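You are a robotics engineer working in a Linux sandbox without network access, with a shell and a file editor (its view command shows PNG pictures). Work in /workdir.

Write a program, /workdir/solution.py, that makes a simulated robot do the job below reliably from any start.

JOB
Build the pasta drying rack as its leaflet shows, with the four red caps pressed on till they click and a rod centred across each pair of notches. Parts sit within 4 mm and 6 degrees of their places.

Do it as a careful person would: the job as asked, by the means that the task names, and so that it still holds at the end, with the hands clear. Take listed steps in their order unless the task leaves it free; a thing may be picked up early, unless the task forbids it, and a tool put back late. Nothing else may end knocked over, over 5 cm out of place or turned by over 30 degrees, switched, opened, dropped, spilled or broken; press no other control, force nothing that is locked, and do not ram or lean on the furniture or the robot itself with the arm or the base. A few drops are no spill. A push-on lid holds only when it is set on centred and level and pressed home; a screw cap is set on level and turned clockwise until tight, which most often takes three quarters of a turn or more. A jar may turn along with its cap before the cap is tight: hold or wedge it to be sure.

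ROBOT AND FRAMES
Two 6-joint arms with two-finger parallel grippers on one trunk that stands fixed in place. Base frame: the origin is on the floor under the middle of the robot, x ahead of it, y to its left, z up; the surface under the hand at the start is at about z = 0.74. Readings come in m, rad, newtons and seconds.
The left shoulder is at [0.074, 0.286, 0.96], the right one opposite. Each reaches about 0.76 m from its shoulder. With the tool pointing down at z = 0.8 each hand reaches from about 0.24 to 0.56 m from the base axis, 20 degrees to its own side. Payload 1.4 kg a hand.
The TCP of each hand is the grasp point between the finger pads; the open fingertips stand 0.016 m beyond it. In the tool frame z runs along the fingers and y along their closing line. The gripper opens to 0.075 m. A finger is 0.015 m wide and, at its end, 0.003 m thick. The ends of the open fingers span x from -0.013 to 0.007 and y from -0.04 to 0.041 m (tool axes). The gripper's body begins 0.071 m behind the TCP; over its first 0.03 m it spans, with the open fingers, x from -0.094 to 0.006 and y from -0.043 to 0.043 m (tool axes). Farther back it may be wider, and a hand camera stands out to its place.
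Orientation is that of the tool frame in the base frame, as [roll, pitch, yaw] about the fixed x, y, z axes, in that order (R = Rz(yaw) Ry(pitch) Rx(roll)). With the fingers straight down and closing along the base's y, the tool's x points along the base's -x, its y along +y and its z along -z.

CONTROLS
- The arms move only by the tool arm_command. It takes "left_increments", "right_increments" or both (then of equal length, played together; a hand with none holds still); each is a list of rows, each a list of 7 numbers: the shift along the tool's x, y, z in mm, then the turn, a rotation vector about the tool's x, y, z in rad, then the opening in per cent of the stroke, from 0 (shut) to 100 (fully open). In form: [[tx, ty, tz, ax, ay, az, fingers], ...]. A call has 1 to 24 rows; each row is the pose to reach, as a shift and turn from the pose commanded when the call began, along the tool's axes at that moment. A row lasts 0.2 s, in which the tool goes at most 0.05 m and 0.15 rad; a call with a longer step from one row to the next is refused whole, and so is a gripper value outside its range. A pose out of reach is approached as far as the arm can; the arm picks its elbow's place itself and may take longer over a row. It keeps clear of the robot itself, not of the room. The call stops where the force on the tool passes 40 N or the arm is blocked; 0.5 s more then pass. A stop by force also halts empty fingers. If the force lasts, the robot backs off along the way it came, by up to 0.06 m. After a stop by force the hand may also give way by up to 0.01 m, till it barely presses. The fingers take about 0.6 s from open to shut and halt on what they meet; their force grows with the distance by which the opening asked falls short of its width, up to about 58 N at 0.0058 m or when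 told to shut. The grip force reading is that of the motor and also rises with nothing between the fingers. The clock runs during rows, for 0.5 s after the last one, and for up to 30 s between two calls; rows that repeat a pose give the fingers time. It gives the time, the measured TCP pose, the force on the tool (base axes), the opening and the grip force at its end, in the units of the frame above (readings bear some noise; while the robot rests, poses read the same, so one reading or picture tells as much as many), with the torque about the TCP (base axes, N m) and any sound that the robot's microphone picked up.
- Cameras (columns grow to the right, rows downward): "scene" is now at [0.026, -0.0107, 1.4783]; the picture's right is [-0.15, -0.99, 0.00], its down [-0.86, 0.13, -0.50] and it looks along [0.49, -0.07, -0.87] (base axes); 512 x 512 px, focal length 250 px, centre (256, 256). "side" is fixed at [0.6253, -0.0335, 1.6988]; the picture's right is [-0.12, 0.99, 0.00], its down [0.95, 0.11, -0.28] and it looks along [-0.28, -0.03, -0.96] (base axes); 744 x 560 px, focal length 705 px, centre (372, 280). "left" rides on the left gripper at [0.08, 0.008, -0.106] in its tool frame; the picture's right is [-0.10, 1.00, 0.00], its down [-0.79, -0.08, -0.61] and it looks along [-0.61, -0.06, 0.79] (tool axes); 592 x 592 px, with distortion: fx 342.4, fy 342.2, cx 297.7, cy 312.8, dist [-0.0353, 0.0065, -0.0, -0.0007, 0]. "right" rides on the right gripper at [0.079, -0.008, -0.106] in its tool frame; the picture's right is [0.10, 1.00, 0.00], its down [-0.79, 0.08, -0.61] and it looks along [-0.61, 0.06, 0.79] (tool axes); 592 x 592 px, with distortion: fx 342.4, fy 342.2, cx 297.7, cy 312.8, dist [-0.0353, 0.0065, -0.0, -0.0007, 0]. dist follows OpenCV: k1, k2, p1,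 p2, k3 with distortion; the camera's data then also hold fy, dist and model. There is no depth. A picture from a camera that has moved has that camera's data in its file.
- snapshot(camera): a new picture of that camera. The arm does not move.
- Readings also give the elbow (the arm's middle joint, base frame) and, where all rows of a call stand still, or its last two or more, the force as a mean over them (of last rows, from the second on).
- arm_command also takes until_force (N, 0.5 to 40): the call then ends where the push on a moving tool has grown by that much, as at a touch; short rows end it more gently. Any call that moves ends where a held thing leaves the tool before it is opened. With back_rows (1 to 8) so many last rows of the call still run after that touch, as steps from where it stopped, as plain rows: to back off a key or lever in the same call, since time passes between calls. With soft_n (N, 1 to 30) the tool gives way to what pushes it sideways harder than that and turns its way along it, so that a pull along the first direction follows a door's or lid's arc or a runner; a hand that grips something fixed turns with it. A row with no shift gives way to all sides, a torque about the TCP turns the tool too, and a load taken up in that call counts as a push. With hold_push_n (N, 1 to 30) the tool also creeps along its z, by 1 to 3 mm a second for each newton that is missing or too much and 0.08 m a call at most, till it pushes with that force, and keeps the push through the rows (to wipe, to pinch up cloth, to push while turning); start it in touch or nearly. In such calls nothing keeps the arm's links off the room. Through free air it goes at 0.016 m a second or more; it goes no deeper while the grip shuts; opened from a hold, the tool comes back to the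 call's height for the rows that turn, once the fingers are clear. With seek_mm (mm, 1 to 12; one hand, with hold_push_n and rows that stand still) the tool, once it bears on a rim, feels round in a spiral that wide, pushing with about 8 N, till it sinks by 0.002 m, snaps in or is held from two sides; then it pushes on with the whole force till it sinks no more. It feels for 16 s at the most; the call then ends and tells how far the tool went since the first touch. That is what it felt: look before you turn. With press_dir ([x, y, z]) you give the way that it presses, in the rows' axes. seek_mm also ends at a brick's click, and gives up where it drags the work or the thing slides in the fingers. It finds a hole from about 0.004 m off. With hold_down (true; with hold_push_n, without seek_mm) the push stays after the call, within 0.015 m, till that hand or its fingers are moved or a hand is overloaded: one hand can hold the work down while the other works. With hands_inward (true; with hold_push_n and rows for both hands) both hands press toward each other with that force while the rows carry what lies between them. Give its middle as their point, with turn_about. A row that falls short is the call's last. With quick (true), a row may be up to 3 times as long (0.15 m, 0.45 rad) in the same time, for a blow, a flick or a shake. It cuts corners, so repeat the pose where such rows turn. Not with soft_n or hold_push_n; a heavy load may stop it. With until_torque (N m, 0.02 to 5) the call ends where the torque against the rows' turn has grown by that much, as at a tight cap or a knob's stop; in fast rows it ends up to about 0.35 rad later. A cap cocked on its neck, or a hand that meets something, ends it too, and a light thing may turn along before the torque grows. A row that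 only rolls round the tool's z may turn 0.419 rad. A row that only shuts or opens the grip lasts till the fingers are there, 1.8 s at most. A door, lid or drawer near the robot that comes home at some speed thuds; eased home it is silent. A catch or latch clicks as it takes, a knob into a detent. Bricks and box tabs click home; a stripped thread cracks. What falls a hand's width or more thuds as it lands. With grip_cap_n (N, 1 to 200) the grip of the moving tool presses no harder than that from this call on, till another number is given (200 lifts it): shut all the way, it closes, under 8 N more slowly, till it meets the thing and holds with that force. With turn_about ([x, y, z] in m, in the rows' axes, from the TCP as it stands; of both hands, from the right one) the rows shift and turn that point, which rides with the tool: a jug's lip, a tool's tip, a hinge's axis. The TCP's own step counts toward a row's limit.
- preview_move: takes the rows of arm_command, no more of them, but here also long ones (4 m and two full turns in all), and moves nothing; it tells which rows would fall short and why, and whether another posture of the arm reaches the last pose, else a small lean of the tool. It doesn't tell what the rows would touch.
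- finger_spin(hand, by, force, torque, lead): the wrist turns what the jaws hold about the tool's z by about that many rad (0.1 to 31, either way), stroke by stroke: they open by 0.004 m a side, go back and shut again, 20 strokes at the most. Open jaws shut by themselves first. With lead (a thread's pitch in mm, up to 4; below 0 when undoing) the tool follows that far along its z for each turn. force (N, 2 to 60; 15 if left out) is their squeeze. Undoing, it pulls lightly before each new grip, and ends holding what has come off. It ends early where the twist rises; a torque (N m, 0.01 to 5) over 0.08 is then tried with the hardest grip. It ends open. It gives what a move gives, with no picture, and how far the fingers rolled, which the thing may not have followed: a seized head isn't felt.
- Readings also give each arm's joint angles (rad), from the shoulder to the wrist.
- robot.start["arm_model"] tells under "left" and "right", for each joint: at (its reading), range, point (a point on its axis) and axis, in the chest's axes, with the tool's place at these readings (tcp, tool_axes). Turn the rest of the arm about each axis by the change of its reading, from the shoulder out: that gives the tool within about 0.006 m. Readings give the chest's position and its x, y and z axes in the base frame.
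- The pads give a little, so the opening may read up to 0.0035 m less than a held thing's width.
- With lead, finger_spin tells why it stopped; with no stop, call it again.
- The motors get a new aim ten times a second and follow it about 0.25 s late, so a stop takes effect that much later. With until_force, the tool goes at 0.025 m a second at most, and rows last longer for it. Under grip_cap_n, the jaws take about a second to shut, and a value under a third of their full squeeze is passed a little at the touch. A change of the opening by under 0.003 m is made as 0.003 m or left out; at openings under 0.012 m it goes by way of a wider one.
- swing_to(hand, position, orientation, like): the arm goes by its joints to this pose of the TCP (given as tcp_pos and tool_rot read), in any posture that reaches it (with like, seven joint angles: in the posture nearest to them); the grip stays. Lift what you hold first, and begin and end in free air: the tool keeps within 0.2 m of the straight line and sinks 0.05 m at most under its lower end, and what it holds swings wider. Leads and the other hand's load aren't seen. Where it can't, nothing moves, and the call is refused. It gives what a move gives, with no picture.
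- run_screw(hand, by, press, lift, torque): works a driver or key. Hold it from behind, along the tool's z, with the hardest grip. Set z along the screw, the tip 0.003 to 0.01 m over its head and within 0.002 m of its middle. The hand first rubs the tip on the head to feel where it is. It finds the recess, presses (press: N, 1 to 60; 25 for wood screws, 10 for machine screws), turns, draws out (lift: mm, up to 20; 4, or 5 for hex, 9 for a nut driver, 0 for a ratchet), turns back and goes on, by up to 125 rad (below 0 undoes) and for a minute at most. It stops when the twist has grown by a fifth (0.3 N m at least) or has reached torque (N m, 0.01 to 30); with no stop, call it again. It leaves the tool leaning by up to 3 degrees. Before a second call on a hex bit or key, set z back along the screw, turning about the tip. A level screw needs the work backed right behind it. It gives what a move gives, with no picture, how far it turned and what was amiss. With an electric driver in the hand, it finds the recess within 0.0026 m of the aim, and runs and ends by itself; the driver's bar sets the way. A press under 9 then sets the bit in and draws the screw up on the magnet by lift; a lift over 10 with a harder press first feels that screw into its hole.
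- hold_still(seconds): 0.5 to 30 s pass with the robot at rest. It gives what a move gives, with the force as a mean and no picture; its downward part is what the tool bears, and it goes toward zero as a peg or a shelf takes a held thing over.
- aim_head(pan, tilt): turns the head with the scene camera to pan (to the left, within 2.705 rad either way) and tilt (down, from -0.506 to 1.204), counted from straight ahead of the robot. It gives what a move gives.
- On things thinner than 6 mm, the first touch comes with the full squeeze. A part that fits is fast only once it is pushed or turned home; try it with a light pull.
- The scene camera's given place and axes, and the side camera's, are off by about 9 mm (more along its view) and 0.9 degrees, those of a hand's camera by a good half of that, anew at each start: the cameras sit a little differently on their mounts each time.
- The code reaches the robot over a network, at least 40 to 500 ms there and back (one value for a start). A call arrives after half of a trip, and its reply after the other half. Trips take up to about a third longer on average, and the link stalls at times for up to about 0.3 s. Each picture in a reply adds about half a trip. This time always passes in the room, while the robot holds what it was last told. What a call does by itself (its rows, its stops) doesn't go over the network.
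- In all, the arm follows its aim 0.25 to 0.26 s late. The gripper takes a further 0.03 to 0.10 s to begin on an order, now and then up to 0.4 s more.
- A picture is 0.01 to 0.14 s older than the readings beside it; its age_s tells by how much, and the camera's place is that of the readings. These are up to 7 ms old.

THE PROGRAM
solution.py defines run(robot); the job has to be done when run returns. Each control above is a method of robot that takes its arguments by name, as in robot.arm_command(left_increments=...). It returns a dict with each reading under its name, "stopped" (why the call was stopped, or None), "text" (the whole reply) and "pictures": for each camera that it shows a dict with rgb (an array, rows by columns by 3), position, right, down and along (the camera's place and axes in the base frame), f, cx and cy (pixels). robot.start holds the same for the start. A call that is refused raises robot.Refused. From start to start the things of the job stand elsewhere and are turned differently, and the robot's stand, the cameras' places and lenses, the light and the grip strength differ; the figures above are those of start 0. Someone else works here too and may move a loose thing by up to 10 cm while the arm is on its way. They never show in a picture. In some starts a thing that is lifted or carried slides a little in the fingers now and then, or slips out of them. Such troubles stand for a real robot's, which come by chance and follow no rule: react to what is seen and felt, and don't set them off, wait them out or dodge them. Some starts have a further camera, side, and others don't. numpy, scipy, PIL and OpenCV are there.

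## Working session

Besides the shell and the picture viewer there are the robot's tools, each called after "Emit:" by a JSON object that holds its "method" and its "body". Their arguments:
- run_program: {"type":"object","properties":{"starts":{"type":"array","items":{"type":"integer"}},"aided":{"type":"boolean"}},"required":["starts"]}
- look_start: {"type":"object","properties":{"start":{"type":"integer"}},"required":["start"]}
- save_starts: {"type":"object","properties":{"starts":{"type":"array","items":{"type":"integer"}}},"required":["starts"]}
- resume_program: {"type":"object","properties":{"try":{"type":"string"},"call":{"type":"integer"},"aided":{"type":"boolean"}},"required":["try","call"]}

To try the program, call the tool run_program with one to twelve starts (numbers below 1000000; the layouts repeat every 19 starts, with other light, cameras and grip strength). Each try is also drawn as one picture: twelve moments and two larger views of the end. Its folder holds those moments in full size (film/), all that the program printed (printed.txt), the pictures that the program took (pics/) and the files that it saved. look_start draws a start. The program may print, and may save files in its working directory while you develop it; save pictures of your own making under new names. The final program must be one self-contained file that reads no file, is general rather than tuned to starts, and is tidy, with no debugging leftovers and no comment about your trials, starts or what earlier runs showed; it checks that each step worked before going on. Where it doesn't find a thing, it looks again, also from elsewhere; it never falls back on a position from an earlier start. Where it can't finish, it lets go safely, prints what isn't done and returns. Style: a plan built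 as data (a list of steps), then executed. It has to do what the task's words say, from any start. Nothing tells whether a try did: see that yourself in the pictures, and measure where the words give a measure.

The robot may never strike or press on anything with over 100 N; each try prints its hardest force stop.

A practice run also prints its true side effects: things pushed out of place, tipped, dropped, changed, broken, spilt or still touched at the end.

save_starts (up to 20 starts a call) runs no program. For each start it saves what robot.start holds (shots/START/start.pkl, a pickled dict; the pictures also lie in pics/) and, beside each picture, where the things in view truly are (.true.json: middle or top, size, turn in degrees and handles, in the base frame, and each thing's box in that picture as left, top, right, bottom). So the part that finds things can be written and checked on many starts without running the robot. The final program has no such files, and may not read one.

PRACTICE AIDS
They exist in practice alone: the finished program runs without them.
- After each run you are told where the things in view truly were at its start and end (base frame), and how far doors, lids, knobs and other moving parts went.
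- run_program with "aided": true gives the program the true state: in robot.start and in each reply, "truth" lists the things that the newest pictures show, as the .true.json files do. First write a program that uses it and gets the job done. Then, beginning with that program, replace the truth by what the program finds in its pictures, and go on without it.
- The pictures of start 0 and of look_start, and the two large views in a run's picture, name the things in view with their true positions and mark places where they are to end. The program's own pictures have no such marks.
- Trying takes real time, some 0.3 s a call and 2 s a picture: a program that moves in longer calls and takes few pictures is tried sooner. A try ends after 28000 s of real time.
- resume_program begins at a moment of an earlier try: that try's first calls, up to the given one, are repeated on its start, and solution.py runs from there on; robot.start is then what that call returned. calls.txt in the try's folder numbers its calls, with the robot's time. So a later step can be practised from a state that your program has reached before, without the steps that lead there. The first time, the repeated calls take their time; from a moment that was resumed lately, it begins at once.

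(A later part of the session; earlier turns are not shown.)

```bash
cd /workdir && cat src/d_view.py src/e_world.py
```

```text
# ---------------------------------------------------------------- pictures

Outline = namedtuple('Outline', 'points normals channels')
Fit = namedtuple('Fit', 'step information matched share outline')
# Up to this distance from the camera, a part may lie in the hand's shade or glare and show no colour.
NEAR = 0.16


def ramp(value, low, high):
    return np.clip((value - low) / (high - low), 0, 1)


def sample(image, pixels, how=cv2.INTER_LINEAR):
    """The image at a two-dimensional array of pixel positions."""
    return cv2.remap(image, pixels.astype(np.float32), None, how, borderMode=cv2.BORDER_REPLICATE)


def chroma(rgb):
    logs = np.log(cv2.GaussianBlur(rgb.astype(np.float32), (0, 0), 0.9) + 2)
    return logs[..., 0] - logs[..., 1], logs[..., 1] - logs[..., 2], logs.mean(-1)


def colour_cast(rgb):
    """The chroma of the commonest near-grey in a picture of the table."""
    u, v, light = chroma(rgb)
    lit = light > np.percentile(light, 55)
    counts, us, vs = np.histogram2d(u[lit], v[lit], 50, [(-0.25, 0.25)] * 2)
    i, j = np.unravel_index(ndimage.gaussian_filter(counts, 1.5).argmax(), counts.shape)
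    return us[i:i + 2].mean(), vs[j:j + 2].mean()


def camera_pose(picture):
    u, _, v = np.linalg.svd(np.array([picture['right'], picture['down'], picture['along']]).T)
    pose = shift(*picture['position'])
    pose[:3, :3] = u @ v
    return pose


class View:
    """A hand camera's picture, with maps of the parts' colours, and the stance that it was taken from."""

    def __init__(self, picture, cast, stance, mount, opening):
        self.picture, self.stance, self.mount, self.opening = picture, stance, mount, opening
        self.rgb = picture['rgb'].astype(np.float32)
        self.size = np.array(self.rgb.shape[1::-1])
        self.focal = np.array([picture['f'], picture.get('fy', picture['f'])])
        self.centre = np.array([picture['cx'], picture['cy']]) - 0.5
        self.dist = picture.get('dist', np.zeros(5))
        u, v, light = chroma(self.rgb)
        u, v = u - cast[0], v - cast[1]
        tan, red = ramp(v - 1.45 * u, -0.16, -0.09), ramp(u - 1.5 * v, 0.15, 0.35)
        wood = ramp(u + v, 0.15, 0.4) * ramp(u, 0.06, 0.14) * (1 - red)
        dark = ramp(np.percentile(light[::4, ::4], 80) - light, 0.4, 0.7)
        self.maps = np.array([wood * tan, red, wood * (1 - tan), light / 0.7, *np.maximum([wood * tan, red], dark)],
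                             np.float32)

    @property
    def pose(self):
        return self.stance.pose @ self.mount.local

    def linearised(self):
        tool, slope = self.stance.linearised()
        pose = tool @ self.mount.local
        slope[:, self.mount.index] += adjoint(pose)
        return pose, slope

    def distort(self, flat):
        x, y = flat[..., 0], flat[..., 1]
        k1, k2, p1, p2, k3 = self.dist
        r = np.minimum(x * x + y * y, 3.0)
        gain = 1 + r * (k1 + r * (k2 + r * k3))
        return np.stack([x * gain + 2 * p1 * x * y + p2 * (r + 2 * x * x),
                         y * gain + p1 * (r + 2 * y * y) + 2 * p2 * x * y], -1)

    def pixels(self, points):
        """Where points, given in the camera's axes, fall in the picture."""
        return self.distort(points[..., :2] / np.maximum(points[..., 2:], 1e-3)) * self.focal + self.centre

    def rays(self, pixels):
        """The directions of pixels, in the camera's axes."""
        flat = seen = (pixels - self.centre) / self.focal
        for _ in range(5):
            flat = flat + seen - self.distort(flat)
        return unit(np.c_[flat, np.ones(len(flat))])

    def inside(self, pixels, border=4):
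        return ((pixels >= border) & (pixels < self.size - border - 1)).all(-1)

    def pixel_motions(self, relative, points):
        """The pixels of a thing's points, and how they move with a small motion of the thing in its own axes."""
        pixels = self.pixels(carry(relative, points))
        moved = [self.pixels(carry(relative @ twist(step), points)) for step in np.eye(6) * 1e-5]
        return pixels, (np.stack(moved, -1) - pixels[..., None]) / 1e-5

    def fingertips(self):
        """The pixels of the two open fingers' tips, in a picture whose background is light throughout."""
        light, tips = self.maps[BRIGHT], []
        tool = inverse(self.mount.local)
        for tip in FINGER_TIPS:
            x, y = self.pixels(carry(tool, tip)).astype(int)
            patch = np.exp(0.7 * light[y - 45:y + 70, x - 70:x + 70])
            dark = patch < (np.percentile(patch, 3) + np.percentile(patch, 50)) / 2
            labels = ndimage.label(dark)[0]
            rows, columns = np.nonzero(labels == np.bincount(labels[dark]).argmax())
            tips.append([x - 70 + columns[rows < rows.min() + 3].mean(), y - 45 + rows.min() - 1.0])
        return np.array(tips)

    def holes(self):
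        """The middles of the dark ellipses in brown wood, lit or shaded."""
        red, found, ring = cv2.GaussianBlur(self.rgb[..., 0], (0, 0), 0.7), [], circle(1, n=24)[:, :2]
        for size, darkness in ((31, 0.55), (11, 0.55), (31, 0.35)):
            around = cv2.morphologyEx(red, cv2.MORPH_CLOSE, cv2.getStructuringElement(cv2.MORPH_ELLIPSE, (size, size)))
            labels = ndimage.label(red < darkness * around)[0]
            for number, window in enumerate(ndimage.find_objects(labels), 1):
                rows, columns = np.nonzero(ndimage.binary_fill_holes(labels[window] == number))
                spots = np.c_[columns + window[1].start, rows + window[0].start]
                if not 8 < len(spots) < 900 or any(np.linalg.norm(spots.mean(0) - hole) < 4 for hole in found):
                    continue
                spread, axes = np.linalg.eigh(np.cov(spots.T) + np.eye(2) / 12)
                radii, middle = 2 * np.sqrt(spread), spots.mean(0)
                wood = middle + ring * (1.15 * radii + 2) @ axes.T
                if (len(spots) > 0.85 * np.pi * radii.prod() and radii[1] < 3.5 * radii[0] and self.inside(wood).all()
                        and np.mean(sample(self.maps[BROWN], wood[None]) > 0.3) > 0.85):
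                    normals = unit(ring / radii @ axes.T)
                    rim = middle + ring * radii @ axes.T
                    rim += normals * self.edges(rim, normals)[0][:, None]
                    found.append(cv2.fitEllipse(rim.astype(np.float32))[0])
        return np.array(found).reshape(-1, 2)

    def edges(self, pixels, normals):
        """Along each normal, the offset of the nearest clear change of colour, and its steepness."""
        steps, across = np.arange(-4, 4.1, 0.5), normals[:, ::-1] * [1, -1]
        line = pixels[:, None] + normals[:, None] * steps[:, None]
        profile = sum(sample(self.rgb, line + k * across[:, None], cv2.INTER_CUBIC) for k in (-1, 0, 1)) / 3
        steep, steps = np.linalg.norm(profile[:, 2:] - profile[:, :-2], axis=2), steps[2:-2]
        before, here, after = steep[:, :-2], steep[:, 1:-1], steep[:, 2:]
        peaks = here * ((here >= before) & (here > after))
        best = np.arange(len(pixels)), (peaks * np.exp(-steps ** 2 / 8)).argmax(1)
        curve = np.maximum(2 * here[best] - before[best] - after[best], 1e-6)
        return steps[best[1]] + np.clip(0.25 * (after[best] - before[best]) / curve, -0.25, 0.25), peaks[best]

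    def contrast(self, pixels, outline, reach):
        """How much more of the expected colour lies just inside an outline than just outside it."""
        def look(at):
            x, y = np.moveaxis(np.clip(np.rint(at).astype(int), 0, self.size - 1), -1, 0)
            return self.maps[outline.channels, y, x]
        return np.clip(look(pixels - reach * outline.normals) - look(pixels + reach * outline.normals), -1, 1)

    def shade(self, pixels, outline, reach):
        """How much darker it is inside an outline of brown wood, which may be black in the shade, than outside."""
        return -self.contrast(pixels, outline._replace(channels=BRIGHT), reach) * (outline.channels == BROWN)

    def parts_colours(self, pixels, outline):
        """Whether the colour changes across an outline as it should."""
        return (self.contrast(pixels, outline, 2) > 0.2) | (self.shade(pixels, outline, 2) > 0.6)

    def outline(self, shape, relative, others):
        """Points on the edges of a shape that should show clearly among other pieces, all in the camera's axes."""
        loops = [(circle(r, z) + [x, y, 0], BRIGHT) for x, y, z, r in shape.holes]
        loops += [(solid.corners, shape.colour) for solid in shape.solids]
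        points, normals, channels = [np.zeros((0, 3))], [np.zeros((0, 2))], []
        for corners, channel in loops:
            corners = corners[carry(relative, corners)[:, 2] > 0.02]
            if len(corners) < 3:
                continue
            seen = carry(relative, corners)
            flat = seen[:, :2] / seen[:, 2:]
            ring = cv2.convexHull(flat.astype(np.float32), returnPoints=False).ravel()
            ring = np.r_[ring, ring[0]]
            lengths = np.linalg.norm(np.diff(flat[ring], axis=0), axis=1) * self.focal[0]
            marks = np.r_[0, np.cumsum(np.minimum(np.minimum(lengths / 2, 4 + lengths / 10), 60))]
            at = np.arange(0.5, marks[-1] - 0.01)
            here, ahead = (np.stack([np.interp(at + d, marks, c) for c in corners[ring].T], 1) for d in (0, 0.01))
            along = self.pixels(carry(relative, ahead)) - self.pixels(carry(relative, here))
            points.append(here)
            normals.append(unit(along[:, ::-1] * [1, -1]) * (-1 if channel == BRIGHT else 1))
            channels += [channel] * len(at)
        points, normals, channels = np.vstack(points), np.vstack(normals), np.array(channels, int)
        pixels, distance = self.pixels(carry(relative, points)), np.linalg.norm(carry(relative, points), axis=1)
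        keep = self.inside(pixels)
        points, normals, channels, pixels, distance = (a[keep] for a in (points, normals, channels, pixels, distance))
        if not keep.any():
            return Outline(points, normals, channels)
        scene = Scene([(shape, relative)] + others)
        within, _ = scene.hit(self.rays(pixels - 2 * normals))
        beyond, depth = scene.hit(self.rays(pixels + 3 * normals))
        free = (scene.colours[beyond] != shape.colour) & (depth > distance - 0.012)
        keep = (within == 0) & np.where(channels == BRIGHT, beyond == 0, free)
        near = (channels < BROWN) & (distance < NEAR) & (depth > distance + 0.02) & (scene.colours[beyond] == OTHER)
        channels[near] += NEAR_TAN
        return Outline(points[keep], normals[keep], channels[keep])

    def fit(self, shape, relative, spread, others):
        """Fits a shape to the picture. Its pose may differ from relative by spread @ step, for a step of about unit
        size. Gives None where too little of it is in sight."""
        outline = self.outline(shape, relative, others)
        if len(outline.points) < 12:
            return None
        fit = self.refine(shape, relative, spread, others, rough_step([(self, relative, outline)], spread))
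        if not fit or fit.share < 0.92:
            stay = self.refine(shape, relative, spread, others, np.zeros(6))
            fit = stay if not fit or stay and stay.share > fit.share else fit
        return fit

    def refine(self, shape, relative, spread, others, step):
        """Draws a shape's outline onto the edges next to it. Blur may swell the outline and the holes a little."""
        for _ in range(2):
            outline = self.outline(shape, relative @ twist(spread @ step), others)
            if len(outline.points) < 12:
                return None
            pixels, motions = self.pixel_motions(relative @ twist(spread @ step), outline.points)
            offsets, steepness = self.edges(pixels, outline.normals)
            clear = (steepness > 2.5) & self.parts_colours(pixels + outline.normals * offsets[:, None], outline)
            clear |= (steepness > 8) & (outline.channels >= NEAR_TAN)
            slope = np.einsum('ni,nij->nj', outline.normals, motions) @ spread
            swell = 0.3 * np.c_[outline.channels == BRIGHT, outline.channels != BRIGHT]
            offsets, slope = offsets + slope @ step, np.c_[slope, swell]
            unknown, noise = np.r_[step, 0, 0], 0.2 * np.sqrt(max(1, clear.sum() / 15))
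            for width in (3.0, 2.0, 1.5, 1.2, 1.2):
                weight = clear * np.maximum(1 - ((offsets - slope @ unknown) / width) ** 2, 0) ** 2 / noise ** 2
                normal = slope.T * weight @ slope + np.eye(8)
                unknown = np.linalg.solve(normal, slope.T * weight @ offsets)
            step = unknown[:6]
        matched = clear & (np.abs(offsets - slope @ unknown) < 0.8)
        return Fit(step, np.linalg.inv(np.linalg.inv(normal)[:6, :6]), matched.sum(), matched.mean(), outline)


def rough_step(sights, spread):
    """The step at which a shape's outline best parts its colour from the surroundings, by a narrowing search. Each
    sight is a view with the shape's pose and outline in it."""
    probes, doubts = [], []
    for view, relative, outline in sights:
        outline = Outline(*(field[::len(field) * len(sights) // 160 + 1] for field in outline))
        pixels, motions = view.pixel_motions(relative, outline.points)
        probes.append((view, outline, pixels, motions @ spread))
        doubts += list(np.linalg.norm(np.einsum('ni,nij->nj', outline.normals, motions @ spread), axis=1))
    best, width, doubt, random = np.zeros((1, 6)), 1.6, np.percentile(doubts, 90), np.random.default_rng(0)
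    while width * doubt > 0.7:
        steps = np.vstack([best, best[random.integers(len(best), size=900)] + width * random.normal(size=(900, 6))])
        score, reach = 0.0, np.clip(0.4 * width * doubt, 1.5, 5)
        for view, outline, pixels, motions in probes:
            moved = pixels + np.einsum('nij,hj->hni', motions, steps, optimize=True)
            score += (view.contrast(moved, outline, reach) + 0.6 * view.shade(moved, outline, reach)).sum(1)
        best, width = steps[np.argsort(0.004 * (steps ** 2).sum(1) - score / len(doubts))[:12]], width * 0.55
    return best[0]

# ---------------------------------------------------------------- the parts and where they are

class Trouble(Exception):
    """A step did not work out."""


class Part(Frame):
    """A part of the rack. Its seat is the place in the rack that it has been put in, if any."""

    def __init__(self, belief, kind, local, sigma):
        super().__init__(belief, None, local, sigma)
        self.kind, self.shape, self.seat, self.origin = kind, kind.shape, None, local


# How a kind of part lies about: its pose at x = y = yaw = 0, how far that may be off, and its footprint from above
# (the heights to look at, half its length along x and y, and the width of the free border round it), and how much of
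# its outline must show for it to be believed.
Kind = namedtuple('Kind', 'name count shape rest sigma heights half border agreement')
BASES = Kind('base', 1, BASE, shift(z=TABLE_Z + BASE_HEIGHT), [0.006, 0.006, 2e-4, 0.001, 0.001, 0.04],
< truncated lines 267-274 >
...t(z=TABLE_Z), [0.004, 0.004, 2e-4, 0.002, 0.002, 1e-4],
            [TABLE_Z + 0.009], (0.008, 0.008), 0.016, 0.86)

ANY_WAY = np.repeat([0.003, 0.03], 3)
CELL = 0.002
GRID = np.stack(np.meshgrid(np.arange(0.1, 0.8, CELL), np.arange(-0.56, 0.56, CELL), indexing='ij'), -1)


def footprint(kind, yaw):
    """A filter that answers with 1 to a part of this kind with nothing of its colour round it."""
    reach = int((np.hypot(*kind.half) + kind.border) / CELL) + 1
    spots = np.stack(np.meshgrid(*[np.arange(-reach, reach + 1) * CELL] * 2, indexing='ij'), -1)
    outside = (np.abs(spots @ turn(2, yaw)[:2, :2]) - kind.half).max(-1)
    inner, border = outside < 0, (outside > kind.border / 3) & (outside < kind.border)
    return (inner / inner.sum() - border / border.sum()).astype(np.float32)


class World:
    """The parts found so far, the other things to keep clear of, and the ways to keep track of them."""

    def __init__(self):
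        self.belief, self.parts, self.seated, self.arms = Belief(), [], {}, {}
        self.furniture, self.headroom, self.lost, self.worktop, self.searches = [], [], [], None, 0
        self.fixtures = [(shape, np.eye(4)) for shape in (TABLE, TRUNK, NECK)]
        self.fixtures += [(PEDESTAL, arm_root(hand)) for hand in SIDE]

    def all(self, kind):
        return [part for part in self.parts if part.kind is kind]

    @property
    def base(self):
        return self.seated['base']

    def lose(self, part):
        """Takes a part off the list till it is found again. What stands on the base goes with it."""
        if part is not self.base:
            part.hand_over(None, np.zeros(6))
        gone = self.seated.values() if part is self.base else [part]
        self.parts = [other for other in self.parts if other not in gone]
        self.lost.append(part)

    def pieces(self, without=()):
        return [(part.shape, part.pose) for part in self.parts if part not in without] + self.furniture + self.fixtures

    def surroundings(self, view, without=()):
        """All that may hide something in a view, in the camera's axes."""
        pieces = self.pieces(without)
        for arm in self.arms.values():
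            stance, opening = (view.stance, view.opening) if arm.hand == view.stance.hand else (arm.stance, arm.opening)
            own = arm_pieces(arm.hand, stance.true_joints(stance.q), opening, stance.pose)
            pieces += [piece for piece in own if piece[0] is not CAMERA or stance is not view.stance]
        to_camera = inverse(view.pose)
        return [(shape, to_camera @ pose) for shape, pose in pieces]

    def try_fit(self, view, part):
        """Fits a part in a view. Also gives how the unknowns follow the fit."""
        (camera, camera_slope), (pose, slope) = view.linearised(), part.linearised()
        slope = adjoint(inverse(pose)) @ (slope - camera_slope)
        cross = self.belief.cov @ slope.T
        spread = np.linalg.cholesky(slope @ cross + covariance(np.repeat([1e-4, 1e-3], 3)))
        fit = view.fit(part.shape, inverse(camera) @ pose, spread, self.surroundings(view, [part]))
        return fit, np.linalg.solve(spread, cross.T).T

    def take_in(self, views, parts):
        """Updates the estimate from how some parts show in some views, the clearest first. Gives the fits, by part."""
        sights, fits = list(itertools.product(views, parts)), {}
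        if len(sights) > 1:
            first = {sight: self.try_fit(*sight)[0] for sight in sights}
            sights = sorted(filter(first.get, sights), key=lambda sight: -first[sight].matched * first[sight].share ** 4)
        for view, part in sights:
            fit, gain = self.try_fit(view, part)
            if fit and fit.share > 0.5 and fit.step @ fit.step < 40:
                self.belief.mean += gain @ fit.step
                self.belief.cov -= gain @ (np.eye(6) - np.linalg.inv(fit.information)) @ gain.T
                fits[part] = fit
            elif fit:
                fits[part] = fit._replace(matched=0, share=0.0)
        return fits

    def track(self, view, parts, *doubts):
        """Follows some parts in a view. Each doubt is a function that lets them have shifted; it is taken up where
        that explains the view better. Tells for each part that is in sight whether it is there."""
        before, best = self.belief.save(), None
        for doubt in (None, *doubts):
            self.belief.restore(before)
            if doubt:
                doubt()
            fits = self.take_in([view], parts)
            matched = sum(fit.matched for fit in fits.values())
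            share = matched / max(sum(len(fit.outline.points) for fit in fits.values()), 1)
            note('   track', doubt is not None, round(share, 2), [(p.kind.name, f.matched, round(f.share, 2)) for p, f in fits.items()]) if VERBOSE else 0  #dev
            if not best or share > best[0] + 0.03 and matched > best[1] + 4:
                best = share, matched, fits, self.belief.save()
            if share > 0.88 and (doubt or len(fits) > 1):
                break
        self.belief.restore(best[3])
        return {part: fit.matched > 0 for part, fit in best[2].items()}

    # ------------------------------------------------------------ finding the parts

    def take_fingertips(self, view):
        """Corrects a camera's place on its hand by where the fingertips show."""
        seen = view.fingertips()

        def misfit():
            relative = inverse(view.mount.local)
            pixels, motions = view.pixel_motions(relative, FINGER_TIPS)
            slope = np.zeros((4, len(self.belief.mean)))
            slope[:, view.mount.index] = -motions.reshape(4, 6) @ adjoint(view.mount.local)
            return (pixels - seen).ravel() / 0.6, slope / 0.6
        self.belief.observe(misfit)

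    @staticmethod
    def base_holes(view):
        """The pixels of the base's four holes in the order of CORNERS, and the base's pose, or None."""
        pixels, camera = view.holes(), view.pose
        rays = view.rays(pixels) @ camera[:3, :3].T
        spots = (camera[:3, 3] + rays * ((BASES.rest[2, 3] - camera[2, 3]) / rays[:, 2:]))[:, :2] @ [1, 1j]
        model, options = np.array(CORNERS) @ [1, 1j], []
        for first, second in itertools.permutations(range(len(spots)), 2):
            scale = (spots[first] - spots[second]) / (model[0] - model[1])
            order = np.abs(spots[first] + scale * (model - model[0])[:, None] - spots).argmin(1)
            four = spots[order]
            scale = np.vdot(model, four) / np.vdot(model, model)
            error = np.abs(four.mean() + scale * model - four).max()
            if error < 0.018 and 0.7 < abs(scale) < 1.4 and scale.real > 0:
                mix = np.random.default_rng(0).dirichlet(np.ones(4), 100)
                if sample(view.maps[BROWN], (mix @ pixels[order])[None]).mean() > 0.65:
                    pose = shift(four.mean().real, four.mean().imag) @ turn(2, np.angle(scale)) @ BASES.rest
                    options.append((error, pixels[order], pose))
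        return min(options, key=lambda option: option[0])[1:] if options else None

    def calibrate(self, sightings):
        """Finds the base and the arms' errors together, from views with the pixels of the base's holes. Gives for
        each view how many pixels it is off then."""
        points, trust = np.c_[CORNERS, np.zeros(4)], iter([1e3, 1e3, 20, 5, 2, 1, 1, 1e9])

        def misfit():
            errors, slopes, (pose, slope) = [], [], self.base.linearised()
            for view, seen in sightings:
                camera, camera_slope = view.linearised()
                pixels, motions = view.pixel_motions(inverse(camera) @ pose, points)
                errors.append((pixels - seen).ravel())
                slopes.append(motions.reshape(8, 6) @ adjoint(inverse(pose)) @ (slope - camera_slope))
            errors = np.concatenate(errors)
            noise = 0.25 * np.hypot(1, errors / next(trust))
            return errors / noise, np.vstack(slopes) / noise[:, None]
        self.belief.observe(misfit, 7)
        return 0.25 * np.abs(misfit()[0]).reshape(-1, 8).max(1)

    def add_furniture(self):
        """Notes the block that the posts stand in, the rods' cradle and the leaflet."""
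        feet = np.array([post.pose[:3, 3] for post in self.all(POSTS)])
        row = np.linalg.svd(feet - feet.mean(0))[2][0]
        block = box((-0.108, 0.108), (-0.022, 0.022), (TABLE_Z - POSTS.rest[2, 3], 0), 1.0)
        rods = np.median([rod.pose for rod in self.all(RODS)], 0)
        self.furniture = [(Shape(OTHER, [block]), shift(*feet.mean(0)) @ turn(2, heading(row))),
                          (CRADLE, shift(*rods[:2, 3], TABLE_Z) @ turn(2, heading(rods[:, 2]))),
                          (LEAFLET, shift(*self.base.pose[:2, 3], TABLE_Z))]

    def from_above(self, views, colour, heights):
        """For each cell of the table, how much of a colour the views show there that no known thing accounts for."""
        total, weight = np.zeros((2,) + GRID.shape[:2], np.float32)
        for view in views:
            coarse = np.stack(np.meshgrid(*[np.arange(2, n, 5) for n in view.size]), -1)
            scene = Scene(self.surroundings(view))
            first, depth = scene.hit(view.rays(coarse.reshape(-1, 2)))
            depth = np.where(scene.colours[first] == colour, 0, np.minimum(depth, 9)).astype(np.float32)
            depth = cv2.erode(depth.reshape(coarse.shape[:2]), np.ones((2, 2)))
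            for z in heights:
                seen = carry(inverse(view.pose), np.dstack([GRID, np.full(GRID.shape[:2], z)]))
                pixels, distance = view.pixels(seen), np.linalg.norm(seen, axis=-1)
                free = sample(depth, (pixels - 2) / 5, cv2.INTER_NEAREST) > distance - 0.02
                share = free * view.inside(pixels) / distance ** 2
                total += share * sample(view.maps[colour], pixels)
                weight += share
        return total / (weight + 0.5 * len(heights))

    def candidates(self, views, kind):
        """Poses at which the views show something like an unknown part of this kind, the best first."""
        seen = self.from_above(views, kind.shape.colour, kind.heights)
        yaws = np.radians(np.arange(-88, 91, 2)) if kind.half[0] != kind.half[1] else [0.0]
        best, best_yaw = np.full((2,) + seen.shape, -1.0)
        for yaw in yaws:
            score = cv2.filter2D(seen, -1, footprint(kind, yaw), borderType=cv2.BORDER_CONSTANT)
            best, best_yaw = np.maximum(best, score), np.where(score > best, yaw, best_yaw)
        found = []
        while best.max() > 0.3 and len(found) < kind.count + 4:
            cell = np.unravel_index(best.argmax(), best.shape)
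            found.append(shift(*GRID[cell]) @ turn(2, best_yaw[cell]) @ kind.rest)
            offsets = np.abs((GRID - GRID[cell]) @ turn(2, best_yaw[cell])[:2, :2])
            best[(offsets < np.multiply(kind.half, 1.5) + 0.01).all(-1)] = -1
        return found

    def align(self, views, part, sigma):
        """Shifts a newly found part to where all the views together best show it."""
        sights, spread = [], np.diag(sigma)
        for view in views:
            relative = inverse(view.pose) @ part.pose
            outline = view.outline(part.shape, relative, self.surroundings(view, [part]))
            sights += [(view, relative, outline)] if len(outline.points) else []
        if sights:
            part.anchor = part.pose @ twist(spread @ rough_step(sights, spread))

    def agreement(self, views, part):
        """The share of a part's outline that the views bear out."""
        fits = [fit for fit, _ in (self.try_fit(view, part) for view in views) if fit]
        return sum(fit.matched for fit in fits) / max(sum(len(fit.outline.points) for fit in fits), 40)

    def discover(self, views, kind):
        """Adds the parts of a kind that the views show and that are not known yet. They are fitted together, as they
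        hide each other, and afresh in each round, so that a wrong guess leaves no trace in the estimate."""
        wanted, known, good, wrong = kind.count - len(self.all(kind)), list(self.parts), [], []
        before = self.belief.save()
        for last in [False] * 8 + [True] if wanted else ():
            taken = wrong + 2 * [part.pose[:3, 3] for part in self.all(kind)]
            guesses = [pose for pose in ([] if last else self.candidates(views, kind))
                       if sum(np.linalg.norm(pose[:3, 3] - spot) < 0.01 for spot in taken) < 2]
            poses = ([part.pose for part in good] + guesses)[:wanted]
            self.belief.restore(before)
            new = [Part(self.belief, kind, pose, np.multiply(kind.sigma, 0.5)) for pose in poses]
            self.parts = known + new
            note(' raw', *[mm(part.pose[:2, 3]) for part in new]) if VERBOSE else 0  #dev
            for part in new[len(good):] * 2:
                self.align(views, part, kind.sigma)
            note(' aligned', *[mm(part.pose[:2, 3]) for part in new]) if VERBOSE else 0  #dev
            self.take_in(views, new)
            shares = [self.agreement(views, part) for part in new]
            note(kind.name, *[(mm(part.pose[:2, 3]), round(float(share), 2)) for part, share in zip(new, shares)])  #dev
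            settled, good = len(good) == len(new), [part for part, share in zip(new, shares) if share > kind.agreement]
            wrong += [pose[:3, 3] for pose, part in zip(poses, new) if part not in good]
            self.parts = known + good
            if settled or len(good) == wanted:
                return

    def find_again(self, views, part):
        """Tries a lost part where it last was and wherever the views show something like it. Tells if it is found."""
        kind, known, before, options = part.kind, self.parts, self.belief.save(), []
        guesses = [(part.pose, kind.sigma if kind is BASES else ANY_WAY)]
        guesses += [(pose, kind.sigma) for pose in self.candidates(views, kind)[:3]]
        self.parts = known + (list(self.seated.values()) if kind is BASES else [part])
        for pose, sigma in guesses:
            self.belief.restore(before)
            part.put(None, pose, np.multiply(sigma, 0.5))
            for _ in range(2):
                self.align(views, part, sigma)
            self.take_in(views, [part])
            options.append((self.agreement(views, part), part.anchor, self.belief.save()))
            note('  guess', mm(untwist(pose)), mm(untwist(part.pose)), options[-1][0])  #dev
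        share, anchor, saved = max(options, key=lambda option: option[0])
        found = share > max(kind.agreement, 0.7)
        part.anchor = anchor if found else guesses[0][0]
        self.belief.restore(saved if found else before)
        if found:
            self.lost.remove(part)
        else:
            self.parts = known
            part.put(None, *guesses[0])
        return found
```

```bash
cd /workdir && sed -n 14,34p src/e_world.py; cat src/f_arm.py src/g_grasp.py
```

```text
# How a kind of part lies about: its pose at x = y = yaw = 0, how far that may be off, and its footprint from above
# (the heights to look at, half its length along x and y, and the width of the free border round it), and how much of
# its outline must show for it to be believed.
Kind = namedtuple('Kind', 'name count shape rest sigma heights half border agreement')
BASES = Kind('base', 1, BASE, shift(z=TABLE_Z + BASE_HEIGHT), [0.006, 0.006, 2e-4, 0.001, 0.001, 0.04],
             [TABLE_Z + BASE_HEIGHT], (0.07, 0.128), 0.02, 0.55)
POSTS = Kind('post', 4, POST, shift(z=TABLE_Z + 0.006 + TENON), [0.004, 0.004, 0.001, 0.015, 0.015, 1e-4],
             TABLE_Z + np.linspace(0.05, 0.16, 5), (0.007, 0.007), 0.014, 0.5)
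RODS = Kind('rod', 6, ROD, shift(z=TABLE_Z + 0.018) @ turn(1, np.pi / 2), [5e-4, 0.003, 0.006, 0.025, 0.002, 1e-4],
            [TABLE_Z + 0.018], (0.095, 0.005), 0.012, 0.55)
RAILS = Kind('rail', 2, RAIL, shift(z=TABLE_Z), [0.004, 0.006, 2e-4, 0.001, 0.002, 0.025],
             [TABLE_Z + 0.008], (0.009, 0.122), 0.024, 0.6)
CAPS = Kind('cap', 4, CAP, shift(z=TABLE_Z), [0.004, 0.004, 2e-4, 0.002, 0.002, 1e-4],
            [TABLE_Z + 0.009], (0.008, 0.008), 0.016, 0.86)

ANY_WAY = np.repeat([0.003, 0.03], 3)
CELL = 0.002
GRID = np.stack(np.meshgrid(np.arange(0.1, 0.8, CELL), np.arange(-0.56, 0.56, CELL), indexing='ij'), -1)


# ---------------------------------------------------------------- moving an arm

STIFFNESS = np.array([80.0, 80.0, 80.0, 10.0, 10.0, 10.0])
FRICTION_LAGS = np.array([[-0.004, -0.011, -0.013, -0.012, -0.008, -0.007], [0.004, 0.011, 0.009, 0.012, 0.008, 0.007]])
JOINTS = np.arange(6)
JOINT_LEVERS = np.array([0.45, 0.45, 0.35, 0.3, 0.25, 0.12])
TRAVEL_GAP, SNAG_RADIUS, FREE_LEAD = 0.022, 0.015, 0.028


def joint_distance(a, b):
    return np.linalg.norm((a - b) * JOINT_LEVERS, axis=-1)


class Arm:
    """An arm with its camera. Its aim is the joint vector last commanded, which the soft joints trail. Its snags are
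    joint vectors at which it has met something, to be kept away from for the rest of a step."""

    def __init__(self, robot, world, hand):
        self.robot, self.world, self.hand = robot, world, hand
        self.aim = self.read_joints(robot.start)
        self.stance = Stance(world.belief, hand, self.aim)
        self.to_camera = inverse(links(hand, self.aim)[-1]) @ camera_pose(robot.start['pictures'][hand])
        self.mount = Frame(world.belief, None, self.to_camera, [0.004, 0.004, 0.008, 0.008, 0.008, 0.008])
        self.lags, self.snags = FRICTION_LAGS.copy(), []
        self.opening = self.grip = STROKE
        self.load = self.cast = None
        self.clicked = self.resting = False

    @property
    def q(self):
        return self.stance.q

    @property
    def pose(self):
        return self.stance.pose

    def linearised(self):
        return self.stance.linearised()

    def read_joints(self, reply):
        """The joint angles that agree best with both their own readings and the tool's."""
        q = np.delete(reply[f'{self.hand}_joint angles'], 2)
        frames, weights = links(self.hand, q), np.repeat([4.0, 1.3], 3)
        to_tool = inverse(frames[-1])
        miss = untwist(to_tool @ from_reading(reply[f'{self.hand}_tcp_pos'], reply[f'{self.hand}_tool_rot'])) * weights
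        slope = adjoint(to_tool) @ joint_motions(self.hand, frames) * weights[:, None]
        return q + np.linalg.solve(slope.T @ slope + np.eye(6), slope.T @ miss)

    def take_reading(self, reply):
        self.stance.move_to(self.read_joints(reply))
        self.opening, self.resting = reply[f'{self.hand}_opening'], False
        self.clicked |= 'snap' in reply['text'] or 'click' in reply['text']

    def picture(self, keep=False):
        """A new view. One to keep has a stance of its own, so that it stays true when the arm moves on."""
        picture = self.robot.snapshot(camera=self.hand)['pictures'][self.hand]
        self.cast = self.cast or colour_cast(picture['rgb'])
        stance = Stance(self.world.belief, self.hand, self.q, self.stance.errors) if keep else self.stance
        return View(picture, self.cast, stance, self.mount, self.opening)

    def find_camera(self, views):
        """Corrects the camera's place on the hand by the open fingers, which alone stay dark in all the views."""
        picture = dict(views[0].picture, rgb=np.max([view.rgb for view in views], 0))
        self.world.take_fingertips(View(picture, self.cast, self.stance, self.mount, self.opening))

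    # ------------------------------------------------------------ commands

    def swing(self, q):
        """Goes to joint angles whatever was commanded before."""
        pose = links(self.hand, q)[-1]
        self.take_reading(self.robot.swing_to(hand=self.hand, position=pose[:3, 3].tolist(),
                                              orientation=[float(a) for a in to_angles(pose)]))
        self.aim = q

    def command(self, aims):
        """Plays joint aims, a row each, with more rows between those too far apart for one."""
        rows, last = [], self.aim
        for aim in aims:
            aim = np.clip(aim, *(JOINT_RANGE + [0.01, -0.01]).T)
            aim[2] = max(aim[2], 0.4)
            step = untwist(inverse(links(self.hand, last)[-1]) @ links(self.hand, aim)[-1])
            count = int(max(np.linalg.norm(step[:3]) / 0.04, np.linalg.norm(step[3:]) / 0.12)) + 1
            rows += list(np.linspace(last, aim, count + 1)[1:])
            last = aim
        for first in range(0, len(rows), 24):
            batch, start = rows[first:first + 24], inverse(links(self.hand, self.aim)[-1])
            steps = [untwist(start @ links(self.hand, q)[-1]) * np.repeat([1000, 1], 3) for q in batch]
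            reply = self.robot.arm_command(**{f'{self.hand}_increments': [
                step.tolist() + [100 * self.grip / STROKE] for step in steps]})
            self.take_reading(reply)
            self.aim = batch[-1]
            if reply['stopped'] or 'out of reach' in reply['text']:
                note(reply['text'].splitlines()[-2:], reply['text'].splitlines()[0])  #dev
                self.swing(self.q)
                self.snags.append(self.q)
                raise Trouble(f'the {self.hand} arm was stopped: {reply["stopped"] or "out of reach"}')

    def check_free(self):
        """Makes sure that the tool trails its aim by no more than it does in free air."""
        if np.linalg.norm((links(self.hand, self.aim)[-1] - links(self.hand, self.q)[-1])[:3, 3]) > FREE_LEAD:
            self.relax()
            self.snags.append(self.q)
            raise Trouble(f'something is in the way of the {self.hand} hand')

    def set_grip(self, width):
        self.grip = min(width, STROKE)
        self.command([self.aim] * 3)

    def follow(self, path, pace):
        """Moves through joint vectors, pace metres a row, leading each joint by what friction holds it back."""
        aims, last, lead = [], self.q, self.aim - self.q
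        for q in path:
            lead = np.where(np.abs(q - last) > 0.003, self.lags[(q > last).astype(int), JOINTS], lead)
            aims += list(np.linspace(last, q, int(joint_distance(q, last) / pace) + 2) + lead)
            last = q
        self.command(aims)

    def steer(self, pose, points, free=True):
        """Takes a short step to a pose, for the sake of some points that ride with the tool. A joint that starts from
        rest within its friction moves less exactly than one that goes on, so as few of them as will do are moved."""
        q, frames = self.q, links(self.hand, self.q)
        effect = [point_motions(self.hand, q, point) * [[1], [1], [0.4]] for point in carry(frames[-1], points)]
        effect = np.vstack([np.vstack(effect) / np.sqrt(len(effect)), 0.06 * joint_motions(self.hand, frames)[3:],
                            0.02 * np.eye(6)])
        wanted, lag = effect @ (self.readings_for(pose) - q), self.aim - q
        back, ahead = self.lags.mean(0) + 0.8 * (self.lags - self.lags.mean(0))
        options = []
        for moved in itertools.product((0, 1), repeat=6):
            step = np.linalg.lstsq(effect * moved, wanted, rcond=None)[0] * moved
            lead = np.where(step > 0, np.maximum(lag, ahead), np.where(step < 0, np.minimum(lag, back), lag))
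            doubt = (0.0003 * np.array(moved) + np.minimum(0.15 * np.abs(lead - lag), 0.0012)) * effect
            options.append((np.sum((effect @ step - wanted) ** 2) + np.sum(doubt ** 2), step, lead))
        _, step, lead = min(options, key=lambda option: option[0])
        self.command(np.linspace(q, q + step, int(np.linalg.norm(wanted) / 0.002) + 2)[1:] + lead)
        note('   steer', mm(step), 'lead', mm(lead), 'got', mm(self.q - q)) if VERBOSE else 0  #dev
        if free:
            slid = np.nonzero((self.q - q) * np.sign(step) > 0.002)[0]
            way = (step[slid] > 0).astype(int)
            self.lags[way, slid] += 0.5 * np.clip((self.aim - self.q)[slid] - self.lags[way, slid], -0.006, 0.006)

    def readings_for(self, pose):
        q = self.stance.readings_for(pose)
        if joint_room(q) < -0.02:
            raise Trouble(f'the {self.hand} arm does not reach there')
        return q

    def line_to(self, pose):
        """Joint vectors along the straight way to a pose."""
        start = self.pose
        step = untwist(inverse(start) @ pose)
        count = int(np.linalg.norm(step[:3]) / 0.02) + 1
        return [self.readings_for(start @ twist(step * k / count)) for k in range(1, count + 1)]

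    def glide(self, pose, pace=0.012):
        self.follow(self.line_to(pose), pace)

    def rise(self, height):
        """Goes straight up, as far as the arm reaches."""
        way = [self.stance.readings_for(shift(z=z) @ self.pose) for z in np.linspace(0, height, 6)[1:]]
        self.follow(list(itertools.takewhile(lambda q: joint_room(q) > -0.02, way)), 0.012)

    def yield_to(self, force, point):
        """How far the aim must lie beyond the joints for the tool to press down on a point with this force."""
        read = carry(links(self.hand, self.q)[-1] @ inverse(self.pose), point)
        down = links(self.hand, self.q)[-1][:3, :3] @ self.pose[:3, :3].T @ -UP
        return point_motions(self.hand, self.q, read).T @ down * force / STIFFNESS

    def relax(self):
        """Takes all push off, without moving."""
        self.command(np.linspace(self.aim, self.q, int(joint_distance(self.aim, self.q) / 0.015) + 3)[1:])

    # ------------------------------------------------------------ keeping clear

    def obstacles(self):
        pieces = self.world.pieces([self.load]) + self.world.headroom
        for other in self.world.arms.values():
            if other is not self and other.resting:
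                pieces += arm_pieces(other.hand, other.q, other.opening)
        return Scene(pieces)

    def gaps(self, scene, q, opening, extra):
        """How clear of a scene the fingers are at these readings, with extra points in the tool's axes, and how clear
        the rest of the arm is. The robot keeps off its trunk by its readings, so it also counts where they put it."""
        tool, true = self.stance.pose_at(q), self.stance.true_joints(q)
        pieces = arm_pieces(self.hand, true, opening, tool)
        skins = [carry(tool, extra)] + [carry(pose, shape.skin) for shape, pose in pieces]
        own = [(UPPER_LINK, links(self.hand, true)[1]), (TRUNK, tool @ inverse(links(self.hand, q)[-1]))]
        gap = min([0.03] + [0.2 * (joint_distance(q, snag) - SNAG_RADIUS) for snag in self.snags])
        gap = scene.gap(np.vstack(skins[3:]), Scene(own).gap(np.vstack(skins[:-2]), gap))
        return np.array([scene.gap(np.vstack(skins[:3])), Scene(pieces[2:]).gap(scene.slender, gap)])

    def gap(self, *arguments):
        return self.gaps(*arguments).min()

    def find_path(self, goal):
        """Joint vectors that lead clear of everything to the goal, from a road map that is checked as it is needed."""
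        scene, load = self.obstacles(), carry(self.load.local, self.load.shape.skin) if self.load else np.zeros((0, 3))
        opening, random = max(self.opening, self.grip), np.random.default_rng(0)
        ends = np.array([self.q, goal])
        end_gaps = np.array([self.gap(scene, q, opening, load) for q in ends])

        def clear(q, margin):
            needed = min(margin, *(end_gaps - 0.002 + 0.12 * joint_distance(q, ends)))
            return self.gap(scene, q, opening, load) > needed

        def passable(a, b, margin):
            between = np.linspace(a, b, int(joint_distance(a, b) / 0.015) + 3)[1:-1]
            return all(clear(q, margin) for q in random.permutation(between))

        def stations():
            for end, rise in itertools.product(ends, np.arange(0.04, 0.25, 0.04)):
                yield self.stance.readings_for(shift(z=rise) @ self.stance.pose_at(end))
            for _ in range(2000):
                share, wander = np.clip(random.uniform(-0.3, 1.3), 0, 1), random.uniform(0.1, 1)
                pose = links(self.hand, ends[0] + share * (ends[1] - ends[0]))[-1]
                pose = shift(*wander * random.normal(0, 0.08, 2), random.uniform(-0.02, 0.2)) @ pose
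                yield joints_for(self.hand, pose @ twist(np.r_[0, 0, 0, wander * random.normal(0, 0.2, 3)]))

        for count, margin in ((0, TRAVEL_GAP), (50, TRAVEL_GAP), (100, TRAVEL_GAP * 0.7), (150, TRAVEL_GAP * 0.45)):
            free = (q for q in stations() if joint_room(q) > 0.04 and clear(q, margin))
            nodes, checked = np.array([*ends, *itertools.islice(free, count)]), set()
            costs = joint_distance(nodes[:, None], nodes) ** 1.3 + 0.03
            for _ in range(6 * count + 1):
                before, route = dijkstra(costs, indices=1, return_predecessors=True)[1], [0]
                while before[route[-1]] >= 0:
                    route.append(before[route[-1]])
                if len(route) == 1:
                    break
                for a, b in zip(route, route[1:]):
                    if (a, b) not in checked and not passable(nodes[a], nodes[b], margin):
                        costs[a, b] = costs[b, a] = 0
                        break
                    checked.add((a, b))
                else:
                    return list(nodes[route[1:]])
        raise Trouble(f'the {self.hand} arm finds no clear way')

    def travel(self, goal):
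        """Goes to joint readings through free air, once the other arm is out of the way."""
        for other in self.world.arms.values():
            if other is not self:
                other.rest()
        self.go(goal)

    def go(self, goal):
        for q in self.find_path(goal):
            self.follow([q], 0.025 if self.load else 0.04)
            self.check_free()

    def draw_up(self):
        """Lets the empty fingers go of whatever they may touch, and lifts them as far as there is room."""
        if self.grip < self.opening + 0.004:
            self.set_grip(self.opening + 0.01)
        scene, height, none = self.obstacles(), 0.0, np.zeros((0, 3))
        needed = min(self.gap(scene, self.q, self.opening, none) - 0.002, 0.003)
        while height < 0.08:
            q = self.stance.readings_for(shift(z=height + 0.01) @ self.pose)
            if joint_room(q) < 0 or self.gap(scene, q, self.opening, none) < needed:
                break
            height += 0.01
        self.rise(height)

    def rest(self):
        if not self.resting:
            side = SIDE[self.hand]
            self.go(joints_for(self.hand, hand_pose((0.24, -0.44 * side, 1.04), -0.65 * side, 0.2)))
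            self.resting = True


# ---------------------------------------------------------------- choosing a grasp

# How a kind of part is handled: the width between the fingers and the opening to come with; its grips (the tool's
# pose in the part's axes) and the turns about its z that leave it the same; how far above the grasp the hand waits,
# clear of all, and how far it aims from; how deep the part sinks into its seat, how far down it is brought, and the
# points that must meet the seat.
Handling = namedtuple('Handling', 'width opening grips spins wait aim depth floor keys')
TILTS = np.radians(np.arange(-28, 53, 4))
ALL_ROUND = np.radians(np.arange(0, 360, 10))


def fingers_down_to(height, tilt, x=0.0):
    """The tilted tool whose lowest fingertip corner is at a height, with the middle of the pads' ends over x."""
    pose = hand_pose((0, 0, 0), 0, tilt)
    return shift(x - carry(pose, [-0.003, 0, 0.008])[0], 0, height - carry(pose, FINGERS[1].skin)[:, 2].min()) @ pose


HANDLING = {
    'post': Handling(2 * POST_RADIUS, 0.036,
                     [fingers_down_to(POST_BODY - drop, tilt) for tilt in TILTS for drop in (0.028, 0.036)],
                     ALL_ROUND, 0.075, 0.012, TENON, -0.002, [[0, 0, -TENON], [0, 0, 0.02]]),
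    'rail': Handling(NOTCH_PITCH - NOTCH_WIDTH, 0.027, [fingers_down_to(NOTCH_FLOOR + 0.001, tilt) for tilt in TILTS],
                     [0.0], 0.045, 0.014, PIN, -0.002, [[0, -HOLE_Y, 0], [0, HOLE_Y, 0]]),
    'cap': Handling(2 * CAP_RADIUS, 0.04, [fingers_down_to(z, tilt) for tilt in TILTS for z in (0.005, 0.01)],
                    ALL_ROUND, 0.05, 0.012, PIN - RAIL_HEIGHT, 0.002, [[0, 0, 0], [0, 0, 0.01]]),
    'rod': Handling(2 * ROD_RADIUS, 0.022,
                    [turn(1, -np.pi / 2) @ fingers_down_to(-0.009, tilt, x) for tilt in TILTS for x in (-0.02, -0.079)],
                    ALL_ROUND, 0.045, 0.018, RAIL_HEIGHT - NOTCH_FLOOR, 0.002, [[0, 0, -HOLE_X], [0, 0, HOLE_X]]),
}
Choice = namedtuple('Choice', 'score arm part grip spin')
AWKWARD, OVER_SEAT = -1.7, 0.022


def best_spin(arm, scene, pose, grip, handling, rise):
    """The score and turn with which the hand best holds a part at a pose, sees it, and rises from there."""
    options, best = [], (-np.inf, 0.0)
    for spin in handling.spins:
        tool = pose @ turn(2, spin) @ grip
        if tool[2, 2] > -0.5 or joint_room(joints_for(arm.hand, tool)) < -0.1:
            continue
        low, high = (arm.stance.readings_for(shift(z=z) @ tool) for z in (0, rise))
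        room = min(joint_room(low), joint_room(high))
        if room > 0.03:
            strain = 1.5 * (1 + tool[2, 2]) + 0.8 * tool[2, 1] ** 2 + 0.5 * max(tool[2, 0], 0) + 0.04 * low[5] ** 2
            options.append((-np.exp(-room / 0.12) - strain, spin, low, high))
    for score, spin, low, high in sorted(options, key=lambda option: -option[0]):
        gaps, risk, way = np.ones(2), 0.0, list(np.linspace(high, low, int(rise / 0.03) + 2))
        while way and score - risk > best[0]:
            gaps = np.minimum(gaps, arm.gaps(scene, way.pop(), handling.opening, SIGHT_LINE))
            risk = np.exp(-gaps / 0.004) @ [1, 2] if gaps.min() > 0 else np.inf
        if score - risk > best[0]:
            best = score - risk, spin
    return best


def holds(world, pieces, kind, pose, rise=None):
    """The scores and the turns of holding a part at a pose among pieces, for each arm and each grip."""
    handling, scene = HANDLING[kind.name], Scene(pieces)
    return np.moveaxis([[best_spin(arm, scene, pose, grip, handling, rise or handling.wait) for grip in handling.grips]
                        for arm in world.arms.values()], 2, 0)


def choose_grasp(world, part, here, there):
    """The best arm and grip, given the holds where a part is and their scores where it is to go."""
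    scores = here[0] + there
    arm, grip = np.unravel_index(scores.argmax(), scores.shape)
    return Choice(scores[arm, grip], list(world.arms.values())[arm], part, HANDLING[part.kind.name].grips[grip],
                  here[1][arm, grip])


def free_spots(world, pieces, kind):
    """At each of some distances before the base, the roomiest pose on the stretch of table where the parts lay."""
    scene, spots = Scene([piece for piece in pieces if piece[0] is not TABLE]), []
    for x in np.arange(-0.101, 0.24 - world.base.pose[0, 3], -0.6 * kind.border):
        options = [(0.009, None)]
        for y in sorted(np.arange(-0.26, 0.1, 0.01), key=lambda y: abs(y + 0.02)):
            pose = world.base.pose @ shift(x, y, -BASE_HEIGHT)
            skin = carry(pose, kind.shape.skin)
            if (skin[:, :2] @ world.worktop[:, :2].T + world.worktop[:, 2]).max() < 0.012:
                options.append((round(scene.gap(skin, 0.02 if kind is RAILS else 0.04), 3), pose))
        spots.append(max(options, key=lambda option: option[0])[1])
    return [spot for spot in spots if spot is not None]


def choose_layover(world, part, spots, now, later, there):
    """A grasp that brings a part to one of the spots among the pieces now, such that a second grasp can take it on
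    from among the later ones. Failing that, the spot is the one farthest from the trunk."""
    here, options = holds(world, now + [(part.shape, part.pose)], part.kind, part.pose), [(-np.inf, None, None)]
    for spot in spots:
        choice = choose_grasp(world, part, here, holds(world, now, part.kind, spot)[0])
        if choice.score > -np.inf:
            second = (there + holds(world, later + [(part.shape, spot)], part.kind, spot)[0]).max()
            options.append((choice.score + max(second, 12 * (spot[0, 3] - 1)), choice, spot))
    return max(options, key=lambda option: option[0])
```

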